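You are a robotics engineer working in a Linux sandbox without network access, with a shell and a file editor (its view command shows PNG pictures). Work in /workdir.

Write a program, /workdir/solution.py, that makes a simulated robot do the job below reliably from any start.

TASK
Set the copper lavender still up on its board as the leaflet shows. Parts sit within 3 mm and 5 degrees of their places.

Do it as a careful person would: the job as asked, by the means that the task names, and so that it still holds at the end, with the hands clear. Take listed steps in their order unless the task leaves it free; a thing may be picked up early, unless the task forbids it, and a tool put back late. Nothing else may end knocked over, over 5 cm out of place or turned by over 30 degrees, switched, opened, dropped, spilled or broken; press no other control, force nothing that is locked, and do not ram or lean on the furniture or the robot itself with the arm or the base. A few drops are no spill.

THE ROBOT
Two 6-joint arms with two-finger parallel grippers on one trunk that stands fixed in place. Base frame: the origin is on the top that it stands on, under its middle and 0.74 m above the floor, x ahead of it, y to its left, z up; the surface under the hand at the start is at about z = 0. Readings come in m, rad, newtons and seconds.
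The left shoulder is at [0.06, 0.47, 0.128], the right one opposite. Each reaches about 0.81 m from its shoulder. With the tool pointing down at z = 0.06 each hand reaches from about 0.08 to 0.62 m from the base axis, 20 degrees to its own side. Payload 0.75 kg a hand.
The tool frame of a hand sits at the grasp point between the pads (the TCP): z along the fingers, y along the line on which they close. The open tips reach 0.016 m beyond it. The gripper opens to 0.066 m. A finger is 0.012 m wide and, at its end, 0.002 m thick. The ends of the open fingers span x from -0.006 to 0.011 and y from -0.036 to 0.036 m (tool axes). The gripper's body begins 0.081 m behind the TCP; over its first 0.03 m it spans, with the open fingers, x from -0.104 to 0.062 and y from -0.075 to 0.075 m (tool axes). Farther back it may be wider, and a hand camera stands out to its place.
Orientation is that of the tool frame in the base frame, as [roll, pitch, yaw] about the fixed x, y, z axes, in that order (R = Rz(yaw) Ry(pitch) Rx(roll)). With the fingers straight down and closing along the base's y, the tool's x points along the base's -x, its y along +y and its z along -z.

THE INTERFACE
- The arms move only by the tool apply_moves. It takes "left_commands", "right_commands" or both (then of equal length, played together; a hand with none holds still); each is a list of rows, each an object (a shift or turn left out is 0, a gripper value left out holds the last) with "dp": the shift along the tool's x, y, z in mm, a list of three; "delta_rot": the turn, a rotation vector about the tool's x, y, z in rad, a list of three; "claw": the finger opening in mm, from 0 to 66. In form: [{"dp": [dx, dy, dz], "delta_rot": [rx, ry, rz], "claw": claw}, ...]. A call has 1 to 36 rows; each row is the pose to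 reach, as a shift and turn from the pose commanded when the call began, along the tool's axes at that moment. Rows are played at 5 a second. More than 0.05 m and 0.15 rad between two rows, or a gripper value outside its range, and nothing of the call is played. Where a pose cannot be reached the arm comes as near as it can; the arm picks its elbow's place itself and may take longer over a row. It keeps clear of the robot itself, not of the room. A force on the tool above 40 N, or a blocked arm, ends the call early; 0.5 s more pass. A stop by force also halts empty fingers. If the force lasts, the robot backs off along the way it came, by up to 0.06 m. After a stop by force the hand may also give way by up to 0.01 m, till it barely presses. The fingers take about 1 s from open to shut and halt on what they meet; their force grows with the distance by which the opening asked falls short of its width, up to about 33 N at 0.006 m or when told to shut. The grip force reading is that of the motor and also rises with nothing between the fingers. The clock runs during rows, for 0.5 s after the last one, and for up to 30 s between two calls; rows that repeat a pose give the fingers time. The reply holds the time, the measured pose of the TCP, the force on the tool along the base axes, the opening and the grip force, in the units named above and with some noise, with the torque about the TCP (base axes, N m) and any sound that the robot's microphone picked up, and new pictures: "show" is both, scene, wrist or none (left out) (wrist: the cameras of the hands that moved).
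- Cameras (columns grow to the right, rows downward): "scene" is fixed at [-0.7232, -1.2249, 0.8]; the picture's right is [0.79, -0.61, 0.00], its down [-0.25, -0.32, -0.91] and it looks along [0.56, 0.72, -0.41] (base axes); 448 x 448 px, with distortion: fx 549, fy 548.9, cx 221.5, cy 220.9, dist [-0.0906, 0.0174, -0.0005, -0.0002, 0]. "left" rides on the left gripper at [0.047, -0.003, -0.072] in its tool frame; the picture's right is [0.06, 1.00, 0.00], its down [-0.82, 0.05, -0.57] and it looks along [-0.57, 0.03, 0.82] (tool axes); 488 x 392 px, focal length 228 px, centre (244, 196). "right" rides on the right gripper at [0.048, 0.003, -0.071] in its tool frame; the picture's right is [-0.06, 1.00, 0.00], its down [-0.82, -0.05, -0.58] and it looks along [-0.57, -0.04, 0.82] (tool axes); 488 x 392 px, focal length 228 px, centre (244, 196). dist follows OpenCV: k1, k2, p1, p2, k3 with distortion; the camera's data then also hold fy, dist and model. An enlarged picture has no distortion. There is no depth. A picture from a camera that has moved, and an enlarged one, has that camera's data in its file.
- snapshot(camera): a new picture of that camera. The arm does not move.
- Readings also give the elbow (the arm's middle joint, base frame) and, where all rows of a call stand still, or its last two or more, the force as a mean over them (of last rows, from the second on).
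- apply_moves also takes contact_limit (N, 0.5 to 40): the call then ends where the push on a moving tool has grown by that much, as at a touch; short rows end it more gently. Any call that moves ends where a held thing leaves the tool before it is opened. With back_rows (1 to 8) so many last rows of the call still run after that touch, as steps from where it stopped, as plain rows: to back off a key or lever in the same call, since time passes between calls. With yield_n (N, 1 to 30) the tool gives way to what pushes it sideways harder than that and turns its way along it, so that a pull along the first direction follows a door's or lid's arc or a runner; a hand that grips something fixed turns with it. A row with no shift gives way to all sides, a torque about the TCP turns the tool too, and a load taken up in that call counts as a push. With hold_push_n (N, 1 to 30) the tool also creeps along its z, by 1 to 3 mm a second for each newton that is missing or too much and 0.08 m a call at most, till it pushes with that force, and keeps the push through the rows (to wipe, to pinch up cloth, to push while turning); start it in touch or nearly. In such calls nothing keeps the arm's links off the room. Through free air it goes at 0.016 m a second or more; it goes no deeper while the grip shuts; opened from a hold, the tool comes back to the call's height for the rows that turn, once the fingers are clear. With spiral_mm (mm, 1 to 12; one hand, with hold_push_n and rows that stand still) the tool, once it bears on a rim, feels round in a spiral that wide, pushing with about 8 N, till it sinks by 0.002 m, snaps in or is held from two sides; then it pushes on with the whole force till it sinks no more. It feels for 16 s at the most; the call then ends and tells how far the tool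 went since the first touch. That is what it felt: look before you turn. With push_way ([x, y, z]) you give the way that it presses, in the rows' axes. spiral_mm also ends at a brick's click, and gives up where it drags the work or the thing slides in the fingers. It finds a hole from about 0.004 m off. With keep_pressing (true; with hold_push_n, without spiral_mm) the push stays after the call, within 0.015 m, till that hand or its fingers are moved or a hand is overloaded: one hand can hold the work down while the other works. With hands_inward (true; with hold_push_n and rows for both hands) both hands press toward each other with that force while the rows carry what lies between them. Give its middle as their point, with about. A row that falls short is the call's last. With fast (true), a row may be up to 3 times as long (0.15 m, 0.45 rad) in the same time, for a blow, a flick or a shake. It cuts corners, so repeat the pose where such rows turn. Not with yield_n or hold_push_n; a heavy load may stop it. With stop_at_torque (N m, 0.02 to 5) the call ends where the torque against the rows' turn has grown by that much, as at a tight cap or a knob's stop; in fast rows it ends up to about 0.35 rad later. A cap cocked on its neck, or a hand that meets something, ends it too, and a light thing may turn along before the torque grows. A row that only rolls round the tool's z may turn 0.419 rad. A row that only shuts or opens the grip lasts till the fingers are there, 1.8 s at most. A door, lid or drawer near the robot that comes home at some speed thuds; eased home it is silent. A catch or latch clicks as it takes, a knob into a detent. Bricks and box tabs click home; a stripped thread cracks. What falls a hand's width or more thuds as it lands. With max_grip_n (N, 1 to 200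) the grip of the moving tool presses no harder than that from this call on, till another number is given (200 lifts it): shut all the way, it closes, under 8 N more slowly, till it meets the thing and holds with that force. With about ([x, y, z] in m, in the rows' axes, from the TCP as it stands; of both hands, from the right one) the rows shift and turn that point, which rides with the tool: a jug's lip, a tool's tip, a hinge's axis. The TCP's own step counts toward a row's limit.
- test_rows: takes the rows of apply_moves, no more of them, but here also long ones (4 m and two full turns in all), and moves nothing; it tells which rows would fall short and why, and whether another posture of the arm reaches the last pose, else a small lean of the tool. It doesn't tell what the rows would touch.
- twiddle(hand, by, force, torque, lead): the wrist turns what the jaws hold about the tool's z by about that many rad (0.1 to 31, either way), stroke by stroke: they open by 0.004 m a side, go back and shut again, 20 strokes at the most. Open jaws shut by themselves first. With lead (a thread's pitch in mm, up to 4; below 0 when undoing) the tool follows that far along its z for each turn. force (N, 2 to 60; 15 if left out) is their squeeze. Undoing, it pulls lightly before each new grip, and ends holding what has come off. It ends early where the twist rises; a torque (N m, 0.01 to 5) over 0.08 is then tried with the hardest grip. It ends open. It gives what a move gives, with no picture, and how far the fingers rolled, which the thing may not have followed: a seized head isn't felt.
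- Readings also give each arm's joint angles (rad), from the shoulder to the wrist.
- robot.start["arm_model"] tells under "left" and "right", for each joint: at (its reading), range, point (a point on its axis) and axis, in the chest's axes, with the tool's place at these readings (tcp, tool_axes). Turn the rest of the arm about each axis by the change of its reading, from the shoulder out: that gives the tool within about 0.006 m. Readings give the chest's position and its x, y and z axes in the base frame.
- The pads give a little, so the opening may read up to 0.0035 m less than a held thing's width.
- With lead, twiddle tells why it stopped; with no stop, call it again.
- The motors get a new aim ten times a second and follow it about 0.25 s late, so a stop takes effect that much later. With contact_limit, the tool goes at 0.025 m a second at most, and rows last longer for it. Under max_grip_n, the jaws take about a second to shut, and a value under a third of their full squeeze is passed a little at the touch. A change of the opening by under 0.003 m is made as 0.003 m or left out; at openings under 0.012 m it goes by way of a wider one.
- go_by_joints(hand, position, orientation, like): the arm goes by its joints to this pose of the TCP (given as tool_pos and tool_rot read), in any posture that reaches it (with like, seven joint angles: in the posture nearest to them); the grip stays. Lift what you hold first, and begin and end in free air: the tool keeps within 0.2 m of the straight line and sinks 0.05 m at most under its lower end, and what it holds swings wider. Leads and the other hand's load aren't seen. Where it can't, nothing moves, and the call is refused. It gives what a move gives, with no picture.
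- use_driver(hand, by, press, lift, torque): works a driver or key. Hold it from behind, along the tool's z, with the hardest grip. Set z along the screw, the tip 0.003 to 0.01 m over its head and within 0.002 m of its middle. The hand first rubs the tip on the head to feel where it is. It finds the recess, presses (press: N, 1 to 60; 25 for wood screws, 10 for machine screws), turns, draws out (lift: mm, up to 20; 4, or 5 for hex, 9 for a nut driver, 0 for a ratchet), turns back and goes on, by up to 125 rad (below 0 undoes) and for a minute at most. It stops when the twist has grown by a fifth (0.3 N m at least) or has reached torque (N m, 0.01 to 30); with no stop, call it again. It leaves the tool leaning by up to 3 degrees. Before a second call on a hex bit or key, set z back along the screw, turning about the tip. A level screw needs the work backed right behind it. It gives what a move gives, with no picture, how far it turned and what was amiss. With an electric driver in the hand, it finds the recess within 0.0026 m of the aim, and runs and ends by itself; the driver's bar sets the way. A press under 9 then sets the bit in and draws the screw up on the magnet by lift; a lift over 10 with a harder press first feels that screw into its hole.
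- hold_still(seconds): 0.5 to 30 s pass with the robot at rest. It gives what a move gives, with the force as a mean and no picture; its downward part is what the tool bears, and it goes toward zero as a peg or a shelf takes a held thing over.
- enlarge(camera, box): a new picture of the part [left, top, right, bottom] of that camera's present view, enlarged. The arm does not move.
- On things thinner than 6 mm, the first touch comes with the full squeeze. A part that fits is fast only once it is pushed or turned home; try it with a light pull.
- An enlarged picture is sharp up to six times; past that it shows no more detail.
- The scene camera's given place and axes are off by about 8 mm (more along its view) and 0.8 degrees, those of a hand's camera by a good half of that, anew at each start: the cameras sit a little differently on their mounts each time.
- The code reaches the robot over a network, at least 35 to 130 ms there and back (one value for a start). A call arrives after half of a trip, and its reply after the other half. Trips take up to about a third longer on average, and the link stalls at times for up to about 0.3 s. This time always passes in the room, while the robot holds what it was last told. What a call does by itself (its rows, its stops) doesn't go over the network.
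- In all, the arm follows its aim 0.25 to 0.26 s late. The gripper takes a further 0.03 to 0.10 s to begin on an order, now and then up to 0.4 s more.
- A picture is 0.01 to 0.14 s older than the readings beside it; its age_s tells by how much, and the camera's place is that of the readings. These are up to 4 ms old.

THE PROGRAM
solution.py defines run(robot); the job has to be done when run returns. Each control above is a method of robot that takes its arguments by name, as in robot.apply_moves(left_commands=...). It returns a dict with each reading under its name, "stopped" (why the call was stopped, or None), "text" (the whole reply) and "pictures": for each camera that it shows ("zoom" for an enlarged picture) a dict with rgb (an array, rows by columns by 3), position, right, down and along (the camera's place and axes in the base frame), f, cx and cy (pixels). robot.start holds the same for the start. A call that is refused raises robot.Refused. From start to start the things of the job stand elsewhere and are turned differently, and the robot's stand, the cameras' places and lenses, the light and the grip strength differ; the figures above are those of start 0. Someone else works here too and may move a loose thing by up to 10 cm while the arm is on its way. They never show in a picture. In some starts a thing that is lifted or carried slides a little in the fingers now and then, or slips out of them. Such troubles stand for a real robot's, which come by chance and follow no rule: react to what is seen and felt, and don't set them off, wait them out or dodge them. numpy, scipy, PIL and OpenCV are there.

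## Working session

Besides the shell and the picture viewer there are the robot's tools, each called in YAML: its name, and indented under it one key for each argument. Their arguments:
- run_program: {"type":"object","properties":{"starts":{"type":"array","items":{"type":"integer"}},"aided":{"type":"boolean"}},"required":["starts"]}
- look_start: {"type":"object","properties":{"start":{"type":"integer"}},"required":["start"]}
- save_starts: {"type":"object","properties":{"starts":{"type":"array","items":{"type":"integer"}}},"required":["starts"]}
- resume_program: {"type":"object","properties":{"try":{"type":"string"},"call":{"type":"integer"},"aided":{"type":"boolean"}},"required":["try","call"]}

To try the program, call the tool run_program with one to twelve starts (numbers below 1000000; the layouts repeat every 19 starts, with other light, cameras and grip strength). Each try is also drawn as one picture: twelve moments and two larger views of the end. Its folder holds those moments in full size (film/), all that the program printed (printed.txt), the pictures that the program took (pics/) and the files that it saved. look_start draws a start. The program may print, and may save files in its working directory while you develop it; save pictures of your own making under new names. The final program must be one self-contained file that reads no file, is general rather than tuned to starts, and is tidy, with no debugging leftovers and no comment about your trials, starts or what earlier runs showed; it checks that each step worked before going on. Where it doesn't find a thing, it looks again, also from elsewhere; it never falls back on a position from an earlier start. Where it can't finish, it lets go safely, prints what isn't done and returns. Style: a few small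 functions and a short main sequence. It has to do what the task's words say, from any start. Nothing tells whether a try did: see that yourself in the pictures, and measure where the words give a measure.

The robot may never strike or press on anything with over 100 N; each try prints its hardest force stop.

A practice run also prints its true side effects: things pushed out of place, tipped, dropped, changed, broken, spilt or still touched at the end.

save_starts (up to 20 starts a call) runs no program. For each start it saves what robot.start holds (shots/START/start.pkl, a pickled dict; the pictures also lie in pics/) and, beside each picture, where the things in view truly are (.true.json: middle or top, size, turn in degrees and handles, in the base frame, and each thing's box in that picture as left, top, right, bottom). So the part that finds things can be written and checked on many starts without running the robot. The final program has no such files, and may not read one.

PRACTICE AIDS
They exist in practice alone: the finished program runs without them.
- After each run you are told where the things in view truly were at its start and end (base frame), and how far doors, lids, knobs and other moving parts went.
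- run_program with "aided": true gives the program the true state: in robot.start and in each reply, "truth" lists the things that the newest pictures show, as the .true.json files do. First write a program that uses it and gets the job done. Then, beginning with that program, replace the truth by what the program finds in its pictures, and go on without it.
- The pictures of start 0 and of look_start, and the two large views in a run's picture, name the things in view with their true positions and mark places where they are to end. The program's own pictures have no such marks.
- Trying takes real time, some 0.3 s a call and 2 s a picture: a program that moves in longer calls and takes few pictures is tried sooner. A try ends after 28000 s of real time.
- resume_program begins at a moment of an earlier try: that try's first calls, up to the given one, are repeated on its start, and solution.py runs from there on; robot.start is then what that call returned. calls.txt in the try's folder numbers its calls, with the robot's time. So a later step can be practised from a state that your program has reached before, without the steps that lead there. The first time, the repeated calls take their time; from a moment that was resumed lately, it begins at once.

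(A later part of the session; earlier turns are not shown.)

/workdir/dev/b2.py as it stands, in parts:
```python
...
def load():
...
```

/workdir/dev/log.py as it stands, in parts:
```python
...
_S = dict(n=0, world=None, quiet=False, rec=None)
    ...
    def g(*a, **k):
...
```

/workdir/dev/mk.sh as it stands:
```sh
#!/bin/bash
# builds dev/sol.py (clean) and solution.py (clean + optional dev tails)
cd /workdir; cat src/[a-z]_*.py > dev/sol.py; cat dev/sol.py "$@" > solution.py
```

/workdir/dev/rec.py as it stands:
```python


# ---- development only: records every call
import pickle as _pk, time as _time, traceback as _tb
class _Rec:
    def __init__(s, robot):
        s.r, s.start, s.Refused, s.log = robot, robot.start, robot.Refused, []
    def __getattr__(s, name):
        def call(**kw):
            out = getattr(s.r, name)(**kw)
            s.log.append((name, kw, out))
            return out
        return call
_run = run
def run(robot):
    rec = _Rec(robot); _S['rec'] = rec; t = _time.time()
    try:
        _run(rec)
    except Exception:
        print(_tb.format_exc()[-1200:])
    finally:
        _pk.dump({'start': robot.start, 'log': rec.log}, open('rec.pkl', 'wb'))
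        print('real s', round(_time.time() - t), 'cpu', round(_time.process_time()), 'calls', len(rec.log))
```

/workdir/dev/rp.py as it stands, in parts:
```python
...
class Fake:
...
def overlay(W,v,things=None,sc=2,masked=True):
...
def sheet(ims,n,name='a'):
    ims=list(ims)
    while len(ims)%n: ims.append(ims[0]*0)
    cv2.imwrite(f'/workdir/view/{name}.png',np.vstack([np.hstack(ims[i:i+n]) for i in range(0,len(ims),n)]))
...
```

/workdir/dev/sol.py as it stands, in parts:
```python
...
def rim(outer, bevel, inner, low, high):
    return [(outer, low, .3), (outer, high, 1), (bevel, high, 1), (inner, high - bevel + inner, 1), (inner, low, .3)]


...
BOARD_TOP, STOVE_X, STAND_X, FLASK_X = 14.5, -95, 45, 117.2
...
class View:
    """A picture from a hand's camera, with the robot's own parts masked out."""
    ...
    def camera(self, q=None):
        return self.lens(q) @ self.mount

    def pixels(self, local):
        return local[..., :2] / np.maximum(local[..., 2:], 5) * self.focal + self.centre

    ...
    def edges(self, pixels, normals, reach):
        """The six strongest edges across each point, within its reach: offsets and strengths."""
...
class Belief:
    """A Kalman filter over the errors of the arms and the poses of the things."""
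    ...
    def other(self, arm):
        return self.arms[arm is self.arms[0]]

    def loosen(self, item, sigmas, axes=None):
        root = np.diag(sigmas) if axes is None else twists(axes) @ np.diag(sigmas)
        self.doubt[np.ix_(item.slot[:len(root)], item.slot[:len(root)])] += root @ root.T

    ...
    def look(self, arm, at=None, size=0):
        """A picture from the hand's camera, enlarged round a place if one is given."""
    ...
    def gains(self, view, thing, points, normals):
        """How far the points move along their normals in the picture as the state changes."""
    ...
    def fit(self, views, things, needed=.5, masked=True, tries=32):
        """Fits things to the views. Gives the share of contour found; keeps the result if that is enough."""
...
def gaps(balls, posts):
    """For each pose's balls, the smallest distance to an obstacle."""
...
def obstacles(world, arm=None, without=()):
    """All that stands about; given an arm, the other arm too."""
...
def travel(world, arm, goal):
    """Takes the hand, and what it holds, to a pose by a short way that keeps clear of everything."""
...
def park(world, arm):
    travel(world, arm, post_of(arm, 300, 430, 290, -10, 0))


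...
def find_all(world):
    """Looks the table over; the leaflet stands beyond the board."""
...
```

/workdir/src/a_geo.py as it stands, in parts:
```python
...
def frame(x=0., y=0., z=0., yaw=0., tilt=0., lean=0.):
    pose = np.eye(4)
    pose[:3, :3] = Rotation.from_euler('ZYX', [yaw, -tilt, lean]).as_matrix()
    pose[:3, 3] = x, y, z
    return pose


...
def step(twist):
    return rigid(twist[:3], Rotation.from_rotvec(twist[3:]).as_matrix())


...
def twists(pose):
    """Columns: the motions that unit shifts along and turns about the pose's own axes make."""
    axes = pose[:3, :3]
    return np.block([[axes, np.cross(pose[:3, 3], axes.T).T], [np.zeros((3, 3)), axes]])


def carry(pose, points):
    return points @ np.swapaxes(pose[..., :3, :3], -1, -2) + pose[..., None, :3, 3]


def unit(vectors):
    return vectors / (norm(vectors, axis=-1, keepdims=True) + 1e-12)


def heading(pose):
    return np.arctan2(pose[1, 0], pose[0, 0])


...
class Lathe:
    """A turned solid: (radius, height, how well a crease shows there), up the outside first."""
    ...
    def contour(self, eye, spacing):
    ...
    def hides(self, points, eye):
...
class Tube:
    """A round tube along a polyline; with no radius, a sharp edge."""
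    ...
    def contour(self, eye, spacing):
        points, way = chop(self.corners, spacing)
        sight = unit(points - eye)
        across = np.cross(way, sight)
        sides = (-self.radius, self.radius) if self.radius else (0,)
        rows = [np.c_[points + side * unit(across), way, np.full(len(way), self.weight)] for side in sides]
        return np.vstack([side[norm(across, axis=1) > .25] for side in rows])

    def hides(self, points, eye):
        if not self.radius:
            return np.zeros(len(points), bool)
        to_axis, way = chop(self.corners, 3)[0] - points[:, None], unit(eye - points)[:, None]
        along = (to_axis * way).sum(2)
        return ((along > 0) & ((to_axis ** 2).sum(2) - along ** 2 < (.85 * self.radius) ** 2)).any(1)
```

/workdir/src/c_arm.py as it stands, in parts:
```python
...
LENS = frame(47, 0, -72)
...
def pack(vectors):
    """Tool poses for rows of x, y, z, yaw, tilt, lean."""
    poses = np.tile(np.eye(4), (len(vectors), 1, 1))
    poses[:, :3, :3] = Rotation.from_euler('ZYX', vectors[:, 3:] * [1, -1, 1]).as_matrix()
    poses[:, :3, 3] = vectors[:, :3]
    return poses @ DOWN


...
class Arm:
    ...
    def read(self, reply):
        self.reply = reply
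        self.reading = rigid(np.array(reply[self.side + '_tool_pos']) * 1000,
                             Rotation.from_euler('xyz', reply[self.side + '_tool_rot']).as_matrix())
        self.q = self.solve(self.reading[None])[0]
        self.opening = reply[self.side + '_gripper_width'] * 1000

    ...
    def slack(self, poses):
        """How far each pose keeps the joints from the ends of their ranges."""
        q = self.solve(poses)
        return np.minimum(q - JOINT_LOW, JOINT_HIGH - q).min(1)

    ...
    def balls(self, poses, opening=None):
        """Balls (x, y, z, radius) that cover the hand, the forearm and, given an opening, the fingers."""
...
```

```bash
cd /workdir && cat > dev/re.py <<'E'
E
rm dev/re.py; cat > dev/seq.py <<'E'
# all views of a recorded run, with the arms' state at each
from rp import *
import copy,itertools
def views_of(path):
    d=pickle.load(open(f'/workdir/runs/{path}/rec.pkl','rb')); W=Belief(Fake(d)); V={}
    for i,(n,kw,o) in enumerate(d['log']):
        if n=='apply_moves':
            for a in W.arms:
                if a.side+'_commands' in kw: a.read(o)
        elif n in('snapshot','enlarge'):
            a=W.arms[kw['camera']=='right']; V[i+1]=View(list(o['pictures'].values())[0],a,W.other(a))
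    return W,V
def at(W,v):
    for h,q,o in v.hands: h.q=q; h.opening=o
def surveyed(path):
    W,V=views_of(path); S=list(V.values())[:18]; sol.survey=lambda w,p:S; at(W,S[-1]); find_all(W); return W,V
E
cat > dev/t9.py <<'E'
from seq import *
for run_ in ('010_start0','013_start0'):
    W,V=surveyed(run_); b=W.things['board']; W.things['burner'].pose=None
    print(b.pose[:3,3]); sd=np.sqrt(np.diag(W.doubt))
    for a in W.arms: print(a.errors*np.r_[[1e3]*9,[1]*3,[1e3]*3]); print(sd[a.slot]*np.r_[[1e3]*9,[1]*3,[1e3]*3])
    ims=[]
    ks=[k for k in V if k>50][:4]
    for k in ks:
        v=V[k]; at(W,v); X=carry(b.pose,np.array([[STOVE_X,0,14.5]]))
        def loc(): return carry(inv(v.camera()),carry(b.pose,np.array([[STOVE_X,0,14.5]])))[0]
        l0=loc(); g=[W.gains(v,b,X,np.array([n]))for n in ([1.,0],[0,1.])]; s=[np.sqrt(x[0]@W.doubt@x[0].T)[0,0]/x[2][0] for x in g]
        ims.append(overlay(W,v,[b],1))
        keep=copy.deepcopy((W.doubt,[a.errors for a in W.arms],[t.pose for t in W.things.values()]))
        W.loosen(b,[3,3,2,.005,.005,.01]); sh=W.fit([v],[b],.1,tries=300); print(k,round(sh,2),'moved',loc()-l0,'sd',np.array(s))
        ims.append(overlay(W,v,[b],1))
        W.doubt=keep[0]
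        for a,e in zip(W.arms,keep[1]): a.errors=e
        for t,p in zip(W.things.values(),keep[2]): t.pose=p
sheet(ims,4)
E
OMP_NUM_THREADS=1 python3 dev/t9.py
```

```text
[274.71 -53.03  -0.  ]
[-18.54   5.3  -15.91  32.82 -50.08  57.15  -4.5    3.71   3.92  -2.15   1.49   3.     6.13   5.12   4.8 ]
[2.74 4.   4.31 1.69 2.62 3.07 1.62 2.6  2.77 0.18 0.19 0.22 0.63 0.71 1.78]
[-16.97  -0.28 -17.79 -15.46  30.3   -6.47  -1.47   2.16   1.96   0.86  -0.12   2.44   2.86   3.34   2.98]
[3.64 4.75 4.11 1.65 2.64 2.42 1.78 2.59 2.81 0.18 0.21 0.21 0.79 0.7  1.92]
55 0.67 moved [ 2.75  2.07 -0.47] sd [1.27 0.92]
56 0.62 moved [0.96 8.   0.33] sd [2.16 1.45]
62 0.64 moved [2.93 2.25 0.48] sd [1.28 0.89]
63 0.33 moved [0.49 3.65 1.74] sd [2.16 1.45]
[274.74 -52.83  -0.  ]
[-15.55   4.32 -15.16  31.74 -48.43  57.96  -3.86   2.97   3.77  -2.23   1.24   3.13   5.35   5.63   4.21]
[2.75 3.99 4.31 1.69 2.63 3.07 1.62 2.6  2.77 0.18 0.19 0.22 0.63 0.71 1.78]
[-15.27  -0.05 -21.29 -15.98  31.86  -6.78  -1.81   3.03   2.72   0.84  -0.43   2.54   2.12   2.29   2.26]
[3.64 4.77 4.12 1.66 2.64 2.42 1.79 2.58 2.81 0.18 0.21 0.21 0.8  0.7  1.92]
52 0.71 moved [ 3.67  2.13 -0.05] sd [1.28 0.92]
53 0.36 moved [1.95 5.4  2.61] sd [2.16 1.46]
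56 0.65 moved [ 3.44  2.06 -0.44] sd [1.29 0.9 ]
57 0.33 moved [1.86 5.22 2.16] sd [2.16 1.46]
```

View /workdir/view/a.png

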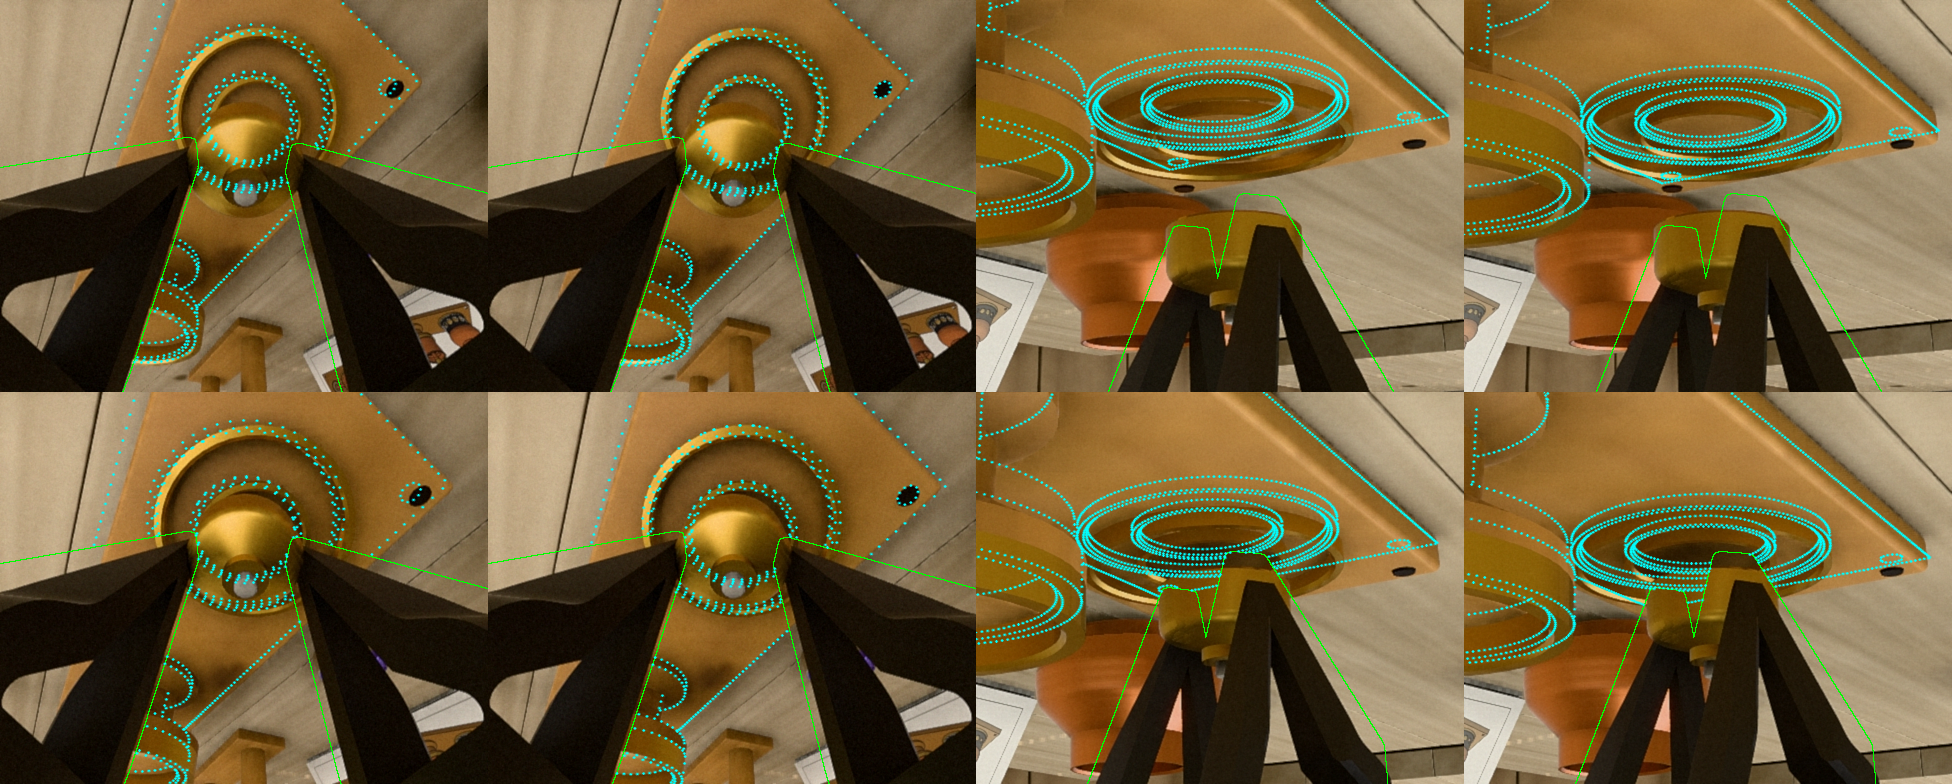

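```bash
cd /workdir && cat > dev/p7.py <<'E'


def run(robot):
    world = Belief(robot); find_all(world); T = world.things; R = np.random.default_rng(3); out = []
    b = T['board']
    targets = [(b, (STOVE_X, 0, 18), 120), (b, (STAND_X, 0, 65), 120), (b, (FLASK_X, 0, 25), 100)] * 5
    extra = [(T['pipe'], (-60, 0, 105), 90), (T['pipe'], (60, 0, 50), 90), (T['cooler'], (15, 0, 45), 130)] * 4
    for arm in world.arms:
        park(world, world.other(arm))
        for thing, at, size in targets + (extra if arm.side == 'right' else []):
            X = carry(thing.pose, np.array([at], float))[0]
            for k in range(300):
                bearing, rise, far = R.uniform(0, 6.28), R.uniform(.3, 1.2), R.uniform(170, 340)
                way = np.r_[np.cos(bearing) * np.cos(rise), np.sin(bearing) * np.cos(rise), -np.sin(rise)]
                pose = pack(np.array([[*(X - way * far), bearing, .96 - rise, 0]])) @ inv(LENS)
                if arm.slack(pose)[0] > .05 and gaps(arm.balls(pose, 66), obstacles(world, arm))[0] > 45:
                    try: travel(world, arm, pose[0]); break
                    except NoWay: pass
            else: continue
            world.loosen(arm, [.005] * 6)
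            v = world.look(arm); world.fit([v], [t for t in T.values() if t.pose is not None and t.name not in ('leaflet', 'holder')], .4, tries=200)
            world.look(arm, carry(thing.pose, np.array([at], float))[0], size)
            out.append((len(_S['rec'].log), arm.errors.copy(), {n: t.pose for n, t in T.items()}, thing.name))
    _pk2.dump(out, open('out.pkl', 'wb'))
E
bash dev/mk.sh dev/log.py dev/p7.py dev/rec.py
```

```text
(no output)
```

run_program:
  starts: [0,25]

```text
start 0: the program ran to its end; ended at 278 s after 167 calls; force stops 0; side effects: none; picture: runs/014_start0/film.png
truly, at the start (base frame, m): spirit burner middle [0.15, 0.131, 0.016], turned -56.0 degrees; iron stove ring middle [0.139, 0.24, 0.024], turned 81.0 degrees; copper boiler middle [0.385, 0.163, 0.032], turned -178.0 degrees; copper column middle [0.221, 0.362, 0.025], turned -93.0 degrees; lavender sieve middle [0.386, -0.001, 0.017], turned -153.0 degrees; copper onion head middle [0.438, 0.325, 0.031], turned -102.0 degrees; blue glass flask middle [0.144, -0.172, 0.02], turned -168.0 degrees; copper cooler middle [0.036, -0.297, 0.046], turned 45.0 degrees; swan neck pipe middle [0.422, -0.245, 0.077], turned -83.0 degrees; pipe holder middle [0.422, -0.245, 0.045], turned -83.0 degrees; leaflet middle [0.599, 0.025, 0.133], turned -89.0 degrees
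truly, at the end (base frame, m): iron stove ring middle [0.139, 0.24, 0.024], turned 81.0 degrees; copper boiler middle [0.385, 0.163, 0.032], turned -178.0 degrees; copper column middle [0.221, 0.362, 0.025], turned -93.0 degrees; lavender sieve middle [0.386, -0.001, 0.017], turned -153.0 degrees; blue glass flask middle [0.144, -0.172, 0.02], turned -168.0 degrees; copper cooler middle [0.036, -0.297, 0.046], turned 45.0 degrees; swan neck pipe middle [0.422, -0.245, 0.077], turned -83.0 degrees
real s 222 cpu 24 calls 167

start 25: the program ran to its end; ended at 280 s after 169 calls; force stops 0; side effects: none; picture: runs/014_start25/film.png
truly, at the start (base frame, m): spirit burner middle [0.106, 0.217, 0.016], turned -103.0 degrees; iron stove ring middle [0.169, 0.338, 0.024], turned -34.0 degrees; copper boiler middle [0.106, 0.077, 0.032], turned 83.0 degrees; copper column middle [0.408, 0.056, 0.025], turned -135.0 degrees; lavender sieve middle [0.385, 0.255, 0.017], turned 178.0 degrees; copper onion head middle [0.229, 0.179, 0.031], turned -138.0 degrees; blue glass flask middle [0.116, -0.183, 0.02], turned -20.0 degrees; copper cooler middle [0.425, -0.105, 0.046], turned 65.0 degrees; swan neck pipe middle [0.273, -0.386, 0.077], turned -97.0 degrees; pipe holder middle [0.273, -0.386, 0.045], turned -97.0 degrees; leaflet middle [0.613, -0.041, 0.133], turned -90.0 degrees
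truly, at the end (base frame, m): spirit burner middle [0.106, 0.217, 0.016], turned -103.0 degrees; iron stove ring middle [0.169, 0.338, 0.024], turned -34.0 degrees; copper boiler middle [0.106, 0.077, 0.032], turned 83.0 degrees; copper column middle [0.408, 0.056, 0.025], turned -135.0 degrees; lavender sieve middle [0.385, 0.255, 0.017], turned 178.0 degrees; copper onion head middle [0.229, 0.179, 0.031], turned -138.0 degrees; blue glass flask middle [0.116, -0.183, 0.02], turned -20.0 degrees; copper cooler middle [0.425, -0.105, 0.046], turned 65.0 degrees; swan neck pipe middle [0.273, -0.386, 0.077], turned -97.0 degrees; leaflet middle [0.613, -0.041, 0.133], turned -90.0 degrees; pipe holder middle [0.273, -0.386, 0.045], turned -97.0 degrees
real s 226 cpu 23 calls 169
```

```bash
cd /workdir && for k in 0 25; do grep fit runs/014_start$k/log.txt | awk '{printf "%s:%s ", $1, $4}'; echo; done; cat dev/ba.py | head -60
```

```text
41:0.89 44:0.88 47:0.87 50:0.94 53:0.88 56:0.89 59:0.89 62:0.94 65:0.87 68:0.92 71:0.87 74:0.85 77:0.93 80:0.86 83:0.84 87:0.88 90:0.93 93:0.91 96:0.89 99:0.95 102:0.92 105:0.9 108:0.93 111:0.92 114:0.92 117:0.97 120:0.95 123:0.9 126:0.92 129:0.87 132:0.96 135:0.96 138:0.91 141:0.92 144:0.95 148:0.96 151:0.92 154:0.94 157:0.93 160:0.84 163:0.94 166:0.93 
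41:0.95 44:0.95 47:0.87 50:0.96 53:0.93 56:0.91 59:0.97 62:0.9 65:0.93 68:0.95 71:0.96 74:0.91 77:0.96 80:0.92 83:0.93 87:0.86 90:0.94 93:0.94 96:0.94 99:0.87 102:0.95 105:0.94 108:0.91 111:0.91 114:0.93 117:0.92 120:0.9 123:0.9 126:0.95 129:0.91 132:0.93 136:0.9 139:0.95 142:0.84 145:0.95 149:0.94 153:0.93 156:0.93 159:0.94 162:0.94 165:0.87 168:0.9 
# bundle adjustment of shapes, object places and camera poses
import pickle,sys,json; sys.path.insert(0,'dev')
from vis import *
from kin import Rz
import scipy.sparse as sp
from scipy.sparse.linalg import spsolve
class Model:
    def __init__(s,spec,par): s.spec=spec; s.par=dict(par); s.build()
    def raw(s,par=None): return s.spec(type('P',(),par or s.par))
    def build(s): s.L={n:[Lathe(*x) for x in v] for n,v in s.raw().items()}
def gather(M,v,objs,step_px=5):
    """objs: name->(pos,yaw). returns list of (name,k,S)"""
    out=[]; H,W=v.rgb.shape[:2]
    if not hasattr(v,'mask'): v.mask=fingermask(v)
    for n,(pos,yaw) in objs.items():
        if getattr(v,'only',None) and n not in v.only: continue
        Ro=Rz(yaw); eye=Ro.T@(v.p-pos)
        for k,l in enumerate(M.L[n]):
            X=v.R.T@(Ro@l.at+pos-v.p)
            if X[2]<20: continue
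            u=v.pix(X); m=(l.rmax+l.hi)*2*v.f/X[2]
            if u[0]<-m or u[1]<-m or u[0]>W+m or u[1]>H+m: continue
            S=l.samples(eye,step_px*X[2]/v.f)
            if not len(S): continue
            P,T=l.points(S); Pw=P@Ro.T+pos; uv=v.pix((Pw-v.p)@v.R)
            ok=(uv[:,0]>4)&(uv[:,1]>4)&(uv[:,0]<W-5)&(uv[:,1]<H-5)
            S,Pw,uv=S[ok],Pw[ok],uv[ok]
            ok=~v.mask[uv[:,1].astype(int),uv[:,0].astype(int)]; S,Pw=S[ok],Pw[ok]
            for n2,(p2,y2) in objs.items():
                if np.linalg.norm(p2-pos)>330: continue
                for l2 in M.L[n2]:
                    if len(S) and l2.rmax>5:
                        ok=~l2.hides((Pw-p2)@Rz(y2),Rz(y2).T@(v.p-p2)); S,Pw=S[ok],Pw[ok]
            if len(S): out.append((n,k,S))
    return out
def draw(M,v,objs,sc=2):
    im=cv2.resize(v.rgb[:,:,::-1],None,fx=sc,fy=sc,interpolation=cv2.INTER_CUBIC)
    for n,k,S in gather(M,v,objs,4):
        pos,yaw=objs[n]; P,T=M.L[n][k].points(S); uv=v.pix((P@Rz(yaw).T+pos-v.p)@v.R)
        for u in (uv+.5)*sc-.5: cv2.circle(im,(int(u[0]*16),int(u[1]*16)),12,(255,255,0),-1,cv2.LINE_AA,4)
    return im
def adjust(M,views,scenes,sig,free=(),camprior=(8,0.05),objprior=0.3,parprior=2.0,objfree=True):
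    """views have .scene (key in scenes). One Gauss-Newton step"""
    free=list(free); ok=[(sc,n) for sc in scenes for n in scenes[sc]]; oi={k:len(free)+3*i for i,k in enumerate(ok)}; c0=len(free)+3*len(ok); N=c0+6*len(views)
    H=np.zeros((N,N)); g=np.zeros(N); base=M.raw(); pert=[M.raw({**M.par,f:M.par[f]+0.01}) for f in free]; stats=[]
    for vi,v in enumerate(views):
        objs=scenes[v.scene]; rs=[]
        for n,k,S in gather(M,v,objs):
            pos,yaw=objs[n]; Ro=Rz(yaw); l=M.L[n][k]; P,T=l.points(S); Pw=P@Ro.T+pos; X=(Pw-v.p)@v.R; uv=v.pix(X)
            t=v.pix(X+0.01*(T@Ro.T)@v.R)-uv; t/=np.linalg.norm(t,axis=1,keepdims=True)+1e-12; nrm=t[:,::-1]*[1,-1]
            sg=sig*max(1,(v.f/X[:,2].mean())**0.5/1.5)
            off,w=pick(*edges(v,uv,nrm,np.ceil(2.5*sg)),sg); w=w*S[:,4]/(1+(off/(0.5*sg))**2)/0.5**2/3
            G=np.c_[nrm,-(nrm*X[:,:2]).sum(1)/X[:,2]]*v.f/X[:,2:]; Gw=G@v.R.T
            cols=[c0+6*vi+j for j in range(6)]+[oi[v.scene,n]+j for j in range(3)]
            J=[-Gw,-np.cross(Pw-v.p,Gw),Gw[:,:2],np.cross(Pw-pos,Gw)[:,2:]]
            for fi,pp in enumerate(pert):
                x=pp[n][k]
                if x[:2]!=base[n][k][:2]:
                    P2,_=l.points(S,np.array(x[0],float)[:,:2],np.array(x[1],float) if len(x)>1 else None); J.append((((P2-P)@Ro.T)*Gw).sum(1,keepdims=True)/0.01); cols.append(fi)
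            J=np.hstack(J); H[np.ix_(cols,cols)]+=J.T@(J*w[:,None]); g[cols]+=J.T@(w*off); rs.append((off,w))
```

```bash
cd /workdir && cat > dev/ds.py <<'E'
from seq import *
def dataset(run_):
    W,V=views_of(run_); out=pickle.load(open(f'/workdir/runs/{run_}/out.pkl','rb')); pairs=[]
    for n,err,poses,name in out:
        w,z=V[n-1],V[n]; w.arm.errors=err; at(W,w)
        for v in (w,z): v.clear; v.C=v.camera()
        for v in (w,z): v.camera=(lambda v: lambda q=None: v.C)(v)
        pairs.append((w,z,name))
    for n,p in poses.items(): W.things[n].pose=p
    return W,pairs
if __name__=='__main__':
    W,P=dataset('014_start25'); W.things['leaflet'].pose=None
    sheet([cv2.resize(z.rgb[::-1,::-1,::-1],(488,392)) for w,z,n in P if n!='board'],4)
E
OMP_NUM_THREADS=1 python3 dev/ds.py
```

```text
(no output)
```

View /workdir/view/a.png

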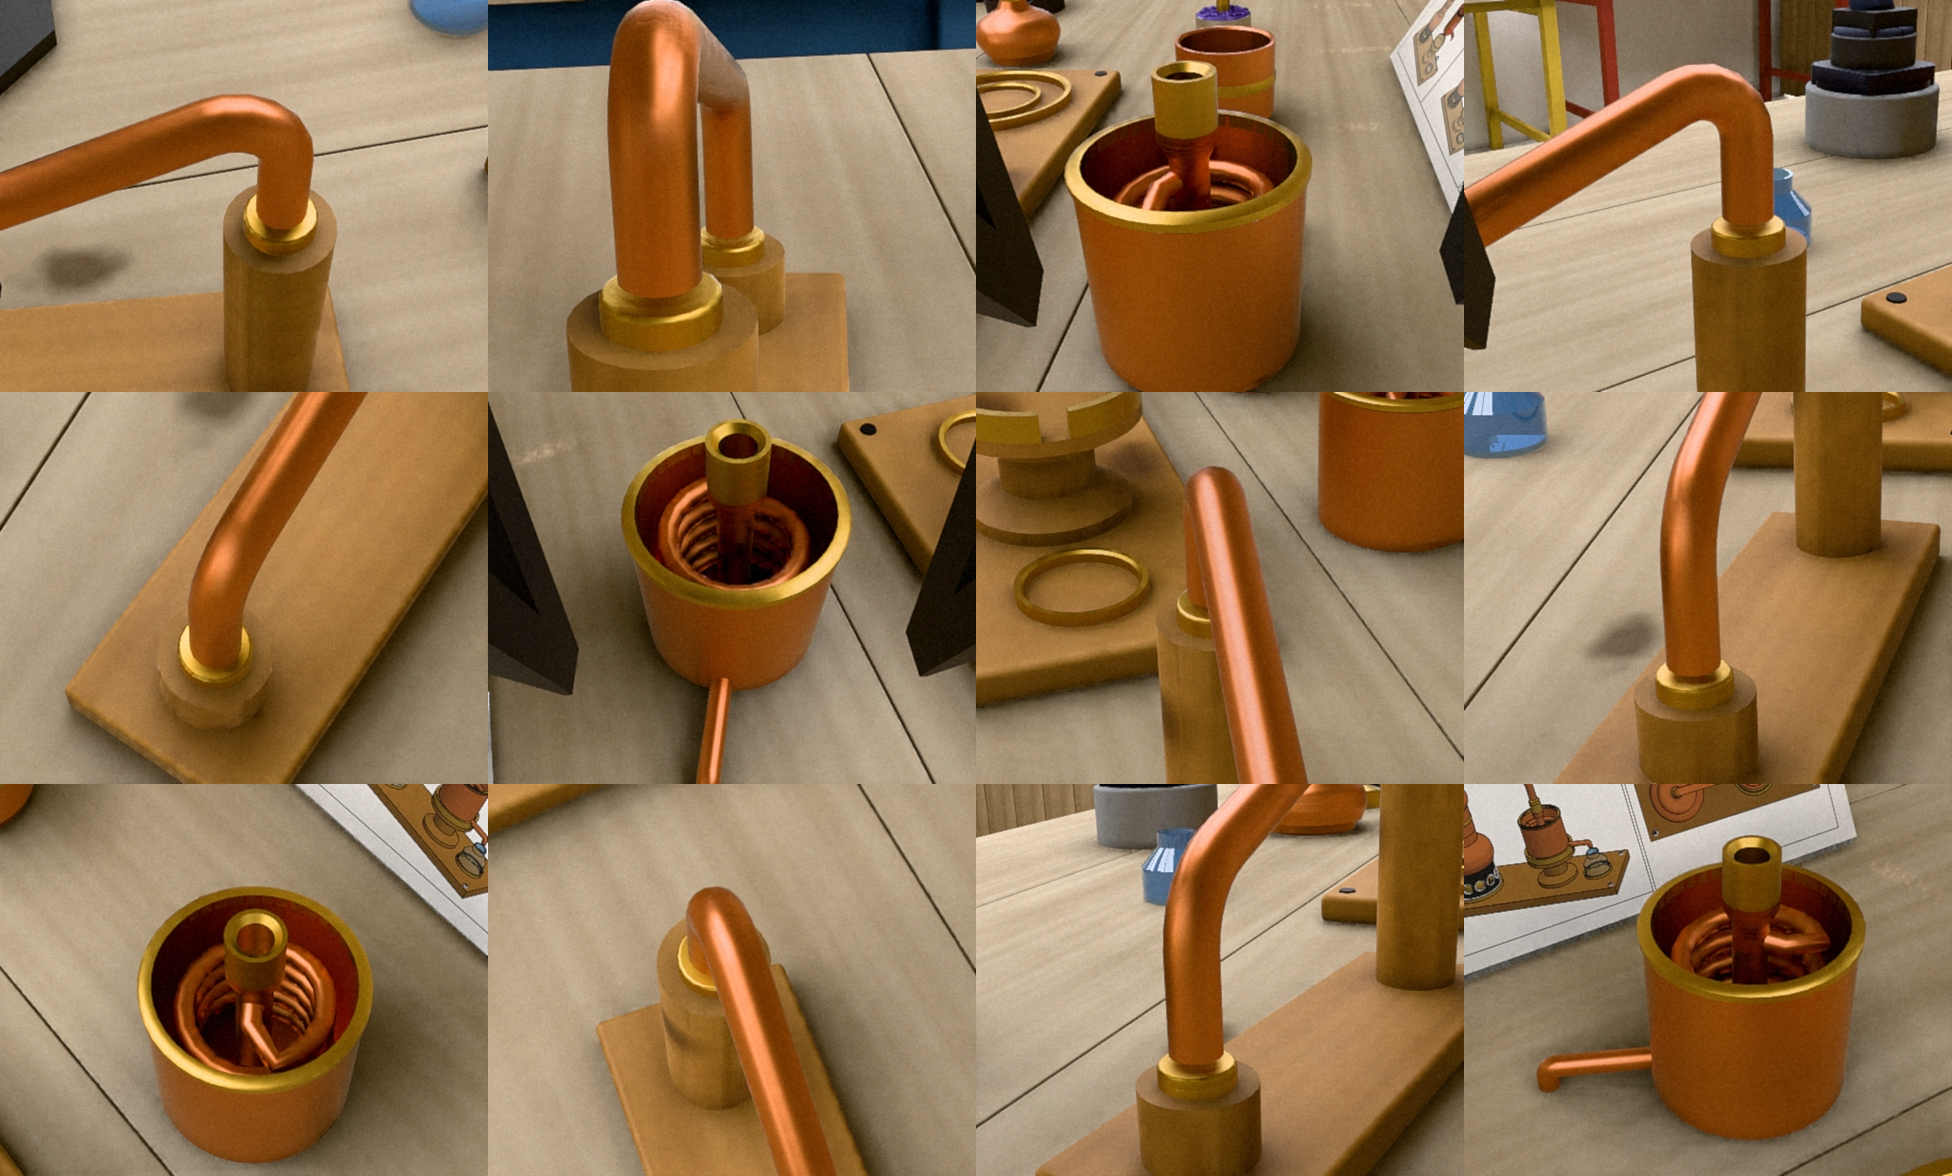

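```bash
cd /workdir && cat > dev/ba2.py <<'E'
from ds import *
import scipy.linalg as sl
def bend(a,b,c,R,n=4):
    a,b,c=map(np.array,(a,b,c)); u,v=unit(a-b),unit(c-b); ang=np.arccos(u@v); t=R/np.tan(ang/2); o=b+unit(u+v)*R/np.sin(ang/2)
    p,q=b+u*t-o,b+v*t-o; th=np.pi-ang
    return [o+(np.sin((1-s)*th)*p+np.sin(s*th)*q)/np.sin(th) for s in np.linspace(0,1,n+1)]
PAR=dict(scr=3.8,scz=15.3,sx=149,sy=49,stx=-95,o1=44.1,o2=42,o3=41,oh=18.5,i1=25.6,i2=23.8,i3=23,ih=17.5,fx=117.2,f1=25,f2=22.8,f3=21.8,fh=19.5,
 ax=45,a1=41,a2=36.9,a3=35.6,al=62.8,ah=73.7,b1=34,b2=20.5,b3=17.5,b4=55,b5=39.2,ex=159.6,ey=59.6,ez=13.6,top=14.5,
 h1=137,h2=74,r1=12,r2=18,pr=6,px=70,cr=9,cl=89,cl2=29,ch=5,cb=1,hr=14,
 k1=34,k2=65,k3=35,k4=66.5,k5=68,k6=31,k7=67.4,so=8.8,sh=92.5,sb=7.35,si=5.3,sl=16,s1=11,s2=68,s3=8,s4=72.5,s5=2,sr=3.5)
def shapes(P):
    p=type('P',(),P); T=p.top
    A,B,C,D=(-p.px,0,p.cl+p.ch+p.cb),(-p.px,0,p.h1),(p.px,0,p.h2),(p.px,0,p.cl2+p.ch+p.cb)
    def spig(x,z): return Lathe([(0,z-11,0),(4.5,z-11,1),(4.5,z,0),(p.cr,z,.5),(p.cr,z+p.ch,.5),(p.cr-p.cb,z+p.ch+p.cb,-1),(p.pr,z+p.ch+p.cb,.5),(0,z+p.ch+p.cb,0)],x)
    def pst(x,z): return Lathe([(0,10,0),(p.hr,10,.3),(p.hr,z,.3),(0,z,0)],x)
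    S=dict(board=[*(Lathe([(0,T,0),(p.scr,T,1),(p.scr,p.scz,0),(0,p.scz,0)],x,y) for x in(-p.sx,p.sx) for y in(-p.sy,p.sy)),
      Lathe(rim(p.o1,p.o2,p.o3,T,p.oh),p.stx),Lathe(rim(p.i1,p.i2,p.i3,T,p.ih),p.stx),Lathe(rim(p.f1,p.f2,p.f3,T,p.fh),p.fx),Lathe(rim(p.a1,p.a2,p.a3,p.al,p.ah),p.ax),
      Lathe([(0,T,0),(p.b1,T,.3),(p.b1,p.b2,.3),(p.b3,p.b2,0),(p.b3,p.b4,0),(p.b5,p.b4,.3),(p.b5,p.al,-1),(0,p.al,0)],p.ax),
      Tube([(-p.ex,-p.ey,p.ez),(p.ex,-p.ey,p.ez),(p.ex,p.ey,p.ez),(-p.ex,p.ey,p.ez),(-p.ex,-p.ey,p.ez)],weight=.05)],
     pipe=[Tube([A,*bend(A,B,C,p.r1,5),*bend(B,C,D,p.r2,3),D],p.pr),spig(-p.px,p.cl),spig(p.px,p.cl2)],holder=[pst(-p.px,p.cl),pst(p.px,p.cl2)],
     cooler=[Lathe([(0,0,0),(p.k1,0,1),(p.k1,p.k2,.5),(p.k3,p.k4,0),(p.k3-.5,p.k5-.4,0),(p.k3-1.5,p.k5,0),(p.k6,p.k7,1),(p.k6,40,-1),(0,40,0)]),
       Lathe([(0,p.sh-p.sl,0),(p.so,p.sh-p.sl,1),(p.so,p.sh,1),(p.sb,p.sh,1),(p.si,p.sh-p.sb+p.si,1),(p.si,p.sh-12,-1),(0,p.sh-12,0)]),
       Tube([(35,0,p.s1),(p.s2,0,p.s3),(p.s4-1,0,p.s3-2),(p.s4,0,p.s5)],p.sr)])
    return S
def sig_(pc): return np.r_[pc.outline.ravel(),pc.at] if isinstance(pc,Lathe) else np.r_[pc.corners.ravel(),pc.radius]
def adjust(sets,P,free,sig,shapes=shapes,parprior=2.):
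    S=shapes(P); pert=[shapes({**P,f:P[f]+1e-3}) for f in free]; nf=len(free)
    dep={(n,k):[i for i,s in enumerate(pert) if not np.array_equal(sig_(s[n][k]),sig_(pc))] for n in S for k,pc in enumerate(S[n])}
    idx=nf; oi={}; ci={}
    for si,(W,pairs) in enumerate(sets):
        for n in S: W.things[n].pieces=S[n]
        for n,t in W.things.items():
            if t.pose is not None and n!='holder': oi[si,n]=idx; idx+=6
        for k in range(len(pairs)): ci[si,k]=idx; idx+=6
    H=np.zeros((idx,idx)); g=np.zeros(idx); res={}
    for si,(W,pairs) in enumerate(sets):
        if W.things['holder'].pose is not None: W.things['holder'].pose=W.things['pipe'].pose
        for vi,pr in enumerate(pairs):
          for v in pr[:-1]:
            cam=v.C; inw=inv(cam); clear=cv2.erode(v.clear,np.ones((5,5)),borderValue=0)
            for n,t in W.things.items():
                if t.pose is None: continue
                pose=t.pose; eye=carry(inv(pose),cam[None,:3,3])[0]; sp=6*norm(eye)/v.focal
                for k,pc in enumerate(t.pieces):
                    rows=pc.contour(eye,sp)
                    if not len(rows): continue
                    X=carry(pose,rows[:,:3]); pix=v.pixels(carry(inw,X)); ok=cv2.remap(clear,np.float32(pix)[None],None,cv2.INTER_NEAREST)[0]>0
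                    if ok.sum()<3: continue
                    for o in W.things.values():
                        if o.pose is not None and norm(o.pose[:3,3]-pose[:3,3])<400:
                            I=inv(o.pose)
                            for q in o.pieces:
                                if ok.any(): ok[ok]=~q.hides(carry(I,X[ok]),carry(I,cam[None,:3,3])[0])
                    if ok.sum()<3: continue
                    X,pix=X[ok],pix[ok]; L=carry(inw,X)
                    nr=unit(v.pixels(carry(inw,X+.01*unit(rows[ok,3:6]@pose[:3,:3].T)))-pix)[:,::-1]*[1,-1]
                    pull=np.c_[nr,-(nr*L[:,:2]).sum(1)/L[:,2]]*v.focal/L[:,2:]@cam[:3,:3].T; sc=v.focal/L[:,2]
                    s=sig*np.maximum(1,sc**.5/1.3); off,st=v.edges(pix,nr,2.5*s+1)
                    pl=st*np.exp(-off**2/2/s[:,None]**2); b=pl.argmax(1); o_=off[np.arange(len(b)),b]; tot=pl.max(1)
                    w=tot/(tot+.25)*rows[ok,6]/(.4**2+(.08*sc)**2)/(1+(o_/(.6*s))**2)/3
                    G=np.c_[pull,np.cross(X,pull)]; J=[-G@twists(cam),G@twists(pose)]
                    cols=list(range(ci[si,vi],ci[si,vi]+6))+list(oi[si,'pipe' if n=='holder' else n]+np.arange(6))
                    for i in dep.get((n,k),()):
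                        r2=pert[i][n][k].contour(eye,sp)
                        if len(r2)==len(rows): J.append((((r2-rows)[ok,:3]@pose[:3,:3].T)*pull).sum(1,keepdims=True)/1e-3); cols.append(i)
                    J=np.hstack(J); H[np.ix_(cols,cols)]+=J.T@(J*w[:,None]); g[cols]+=J.T@(w*o_); res.setdefault(n,[]).append(np.c_[o_/sc,w*sc**2])
    pri=np.zeros(idx); pri[:nf]=1/parprior**2
    for (si,n),i in oi.items():
        pri[i:i+6]=[1e6]*6 if n=='board' else getattr(sets[si][0].things[n],'prior',[.1,.1,1e3,1e7,1e7,10])
    for i in ci.values(): pri[i:i+6]=[.1]*3+[1e3]*3
    C=inv(H+np.diag(pri)); d=C@g
    for i,f in enumerate(free): P[f]+=d[i]
    for (si,n),i in oi.items(): t=sets[si][0].things[n]; t.pose=t.pose@step(d[i:i+6])
    for (si,vi),i in ci.items():
        for v in sets[si][1][vi][:-1]: v.C=v.C@step(d[i:i+6]); v.cov=C[i:i+6,i:i+6]
    print({n:round(float(np.sqrt(np.average(np.vstack(r)[:,0]**2,weights=np.vstack(r)[:,1]))),2) for n,r in res.items()},flush=True)
    return np.sqrt(np.diag(C))[:nf]
def flat(W):
    for n,t in W.things.items():
        if t.pose is not None: t.pose=frame(*t.pose[:2,3],0,heading(t.pose))
if __name__=='__main__':
    sets=[dataset('014_start0'),dataset('014_start25')]
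    for W,_ in sets: W.things['leaflet'].pose=None; flat(W)
    P=dict(PAR); free=[k for k in P if k not in('sx',)]
    for sig,fr in ((2,[]),(2,free),(1.5,free),(1.5,free),(1,free),(1,free),(.8,free),(.8,free)): sd=adjust(sets,P,fr,sig)
    print(' '.join(f'{k}={P[k]:.2f}({s:.2f})' for k,s in zip(free,sd)))
    pickle.dump((P,[({n:t.pose for n,t in W.things.items()},[(p[0].arm.side,p[0].q,p[0].mount,p[0].C,p[0].cov) for p in prs]) for W,prs in sets]),open('dev/ba2.pkl','wb'))
    W,prs=sets[1]
    sheet([cv2.resize(overlay(W,prs[i][1],sc=2),(650,522))[::-1,::-1] for i in (0,1,2,15,17,19,30,33,35,40,41,32)],3)
E
time OMP_NUM_THREADS=1 python3 dev/ba2.py
```

```text
{'board': 0.44, 'burner': 0.61, 'sieve': 0.54, 'pipe': 0.42, 'holder': 0.51, 'flask': 0.6, 'cooler': 0.5, 'ring': 0.74, 'boiler': 0.78, 'head': 0.83, 'column': 0.59}
{'board': 0.37, 'burner': 0.57, 'sieve': 0.49, 'pipe': 0.35, 'holder': 0.4, 'flask': 0.54, 'cooler': 0.45, 'ring': 0.71, 'boiler': 0.71, 'head': 0.76, 'column': 0.5}
{'board': 0.27, 'burner': 0.49, 'sieve': 0.42, 'pipe': 0.25, 'holder': 0.27, 'flask': 0.45, 'cooler': 0.3, 'ring': 0.64, 'boiler': 0.57, 'head': 0.62, 'column': 0.4}
{'board': 0.24, 'burner': 0.49, 'sieve': 0.41, 'pipe': 0.22, 'holder': 0.25, 'flask': 0.43, 'cooler': 0.26, 'ring': 0.66, 'boiler': 0.54, 'head': 0.58, 'column': 0.39}
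{'board': 0.17, 'burner': 0.43, 'sieve': 0.34, 'pipe': 0.16, 'holder': 0.19, 'flask': 0.36, 'cooler': 0.18, 'ring': 0.55, 'boiler': 0.44, 'head': 0.47, 'column': 0.33}
{'board': 0.16, 'burner': 0.43, 'sieve': 0.33, 'pipe': 0.15, 'holder': 0.17, 'flask': 0.36, 'cooler': 0.17, 'ring': 0.55, 'boiler': 0.43, 'head': 0.47, 'column': 0.32}
{'board': 0.14, 'burner': 0.4, 'sieve': 0.28, 'pipe': 0.13, 'holder': 0.14, 'flask': 0.32, 'cooler': 0.14, 'ring': 0.49, 'boiler': 0.37, 'head': 0.41, 'column': 0.28}
{'board': 0.13, 'burner': 0.4, 'sieve': 0.27, 'pipe': 0.12, 'holder': 0.13, 'flask': 0.32, 'cooler': 0.14, 'ring': 0.49, 'boiler': 0.36, 'head': 0.4, 'column': 0.28}
scr=4.00(0.02) scz=14.18(0.04) sy=49.02(0.02) stx=-95.04(0.02) o1=44.25(0.01) o2=40.77(0.01) o3=40.72(0.01) oh=17.94(0.02) i1=26.04(0.01) i2=23.76(0.01) i3=22.76(0.01) ih=17.38(0.02) fx=117.12(0.02) f1=25.03(0.01) f2=22.78(0.01) f3=21.72(0.01) fh=18.30(0.02) ax=45.11(0.02) a1=40.99(0.01) a2=36.84(0.01) a3=35.60(0.01) al=61.39(0.03) ah=72.40(0.03) b1=33.96(0.01) b2=19.29(0.03) b3=17.88(0.04) b4=55.23(0.03) b5=40.86(0.02) ex=159.60(0.05) ey=59.60(0.03) ez=11.98(0.05) top=13.30(0.02) h1=131.82(0.07) h2=73.07(0.06) r1=12.11(0.06) r2=20.70(0.19) pr=6.09(0.01) px=70.07(0.04) cr=8.85(0.02) cl=87.62(0.06) cl2=27.98(0.04) ch=4.44(0.04) cb=1.08(0.07) hr=13.92(0.01) k1=34.80(0.02) k2=64.01(0.08) k3=36.13(0.02) k4=64.62(0.04) k5=65.71(0.04) k6=31.69(0.02) k7=65.78(0.04) so=9.00(0.02) sh=91.33(0.04) sb=7.46(0.03) si=5.33(0.03) sl=16.12(0.05) s1=8.23(0.13) s2=66.15(0.79) s3=8.26(0.11) s4=72.61(0.13) s5=-3.17(1.62) sr=3.86(0.03)
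real	1m13.276s
user	1m12.825s
sys	0m0.505s
```

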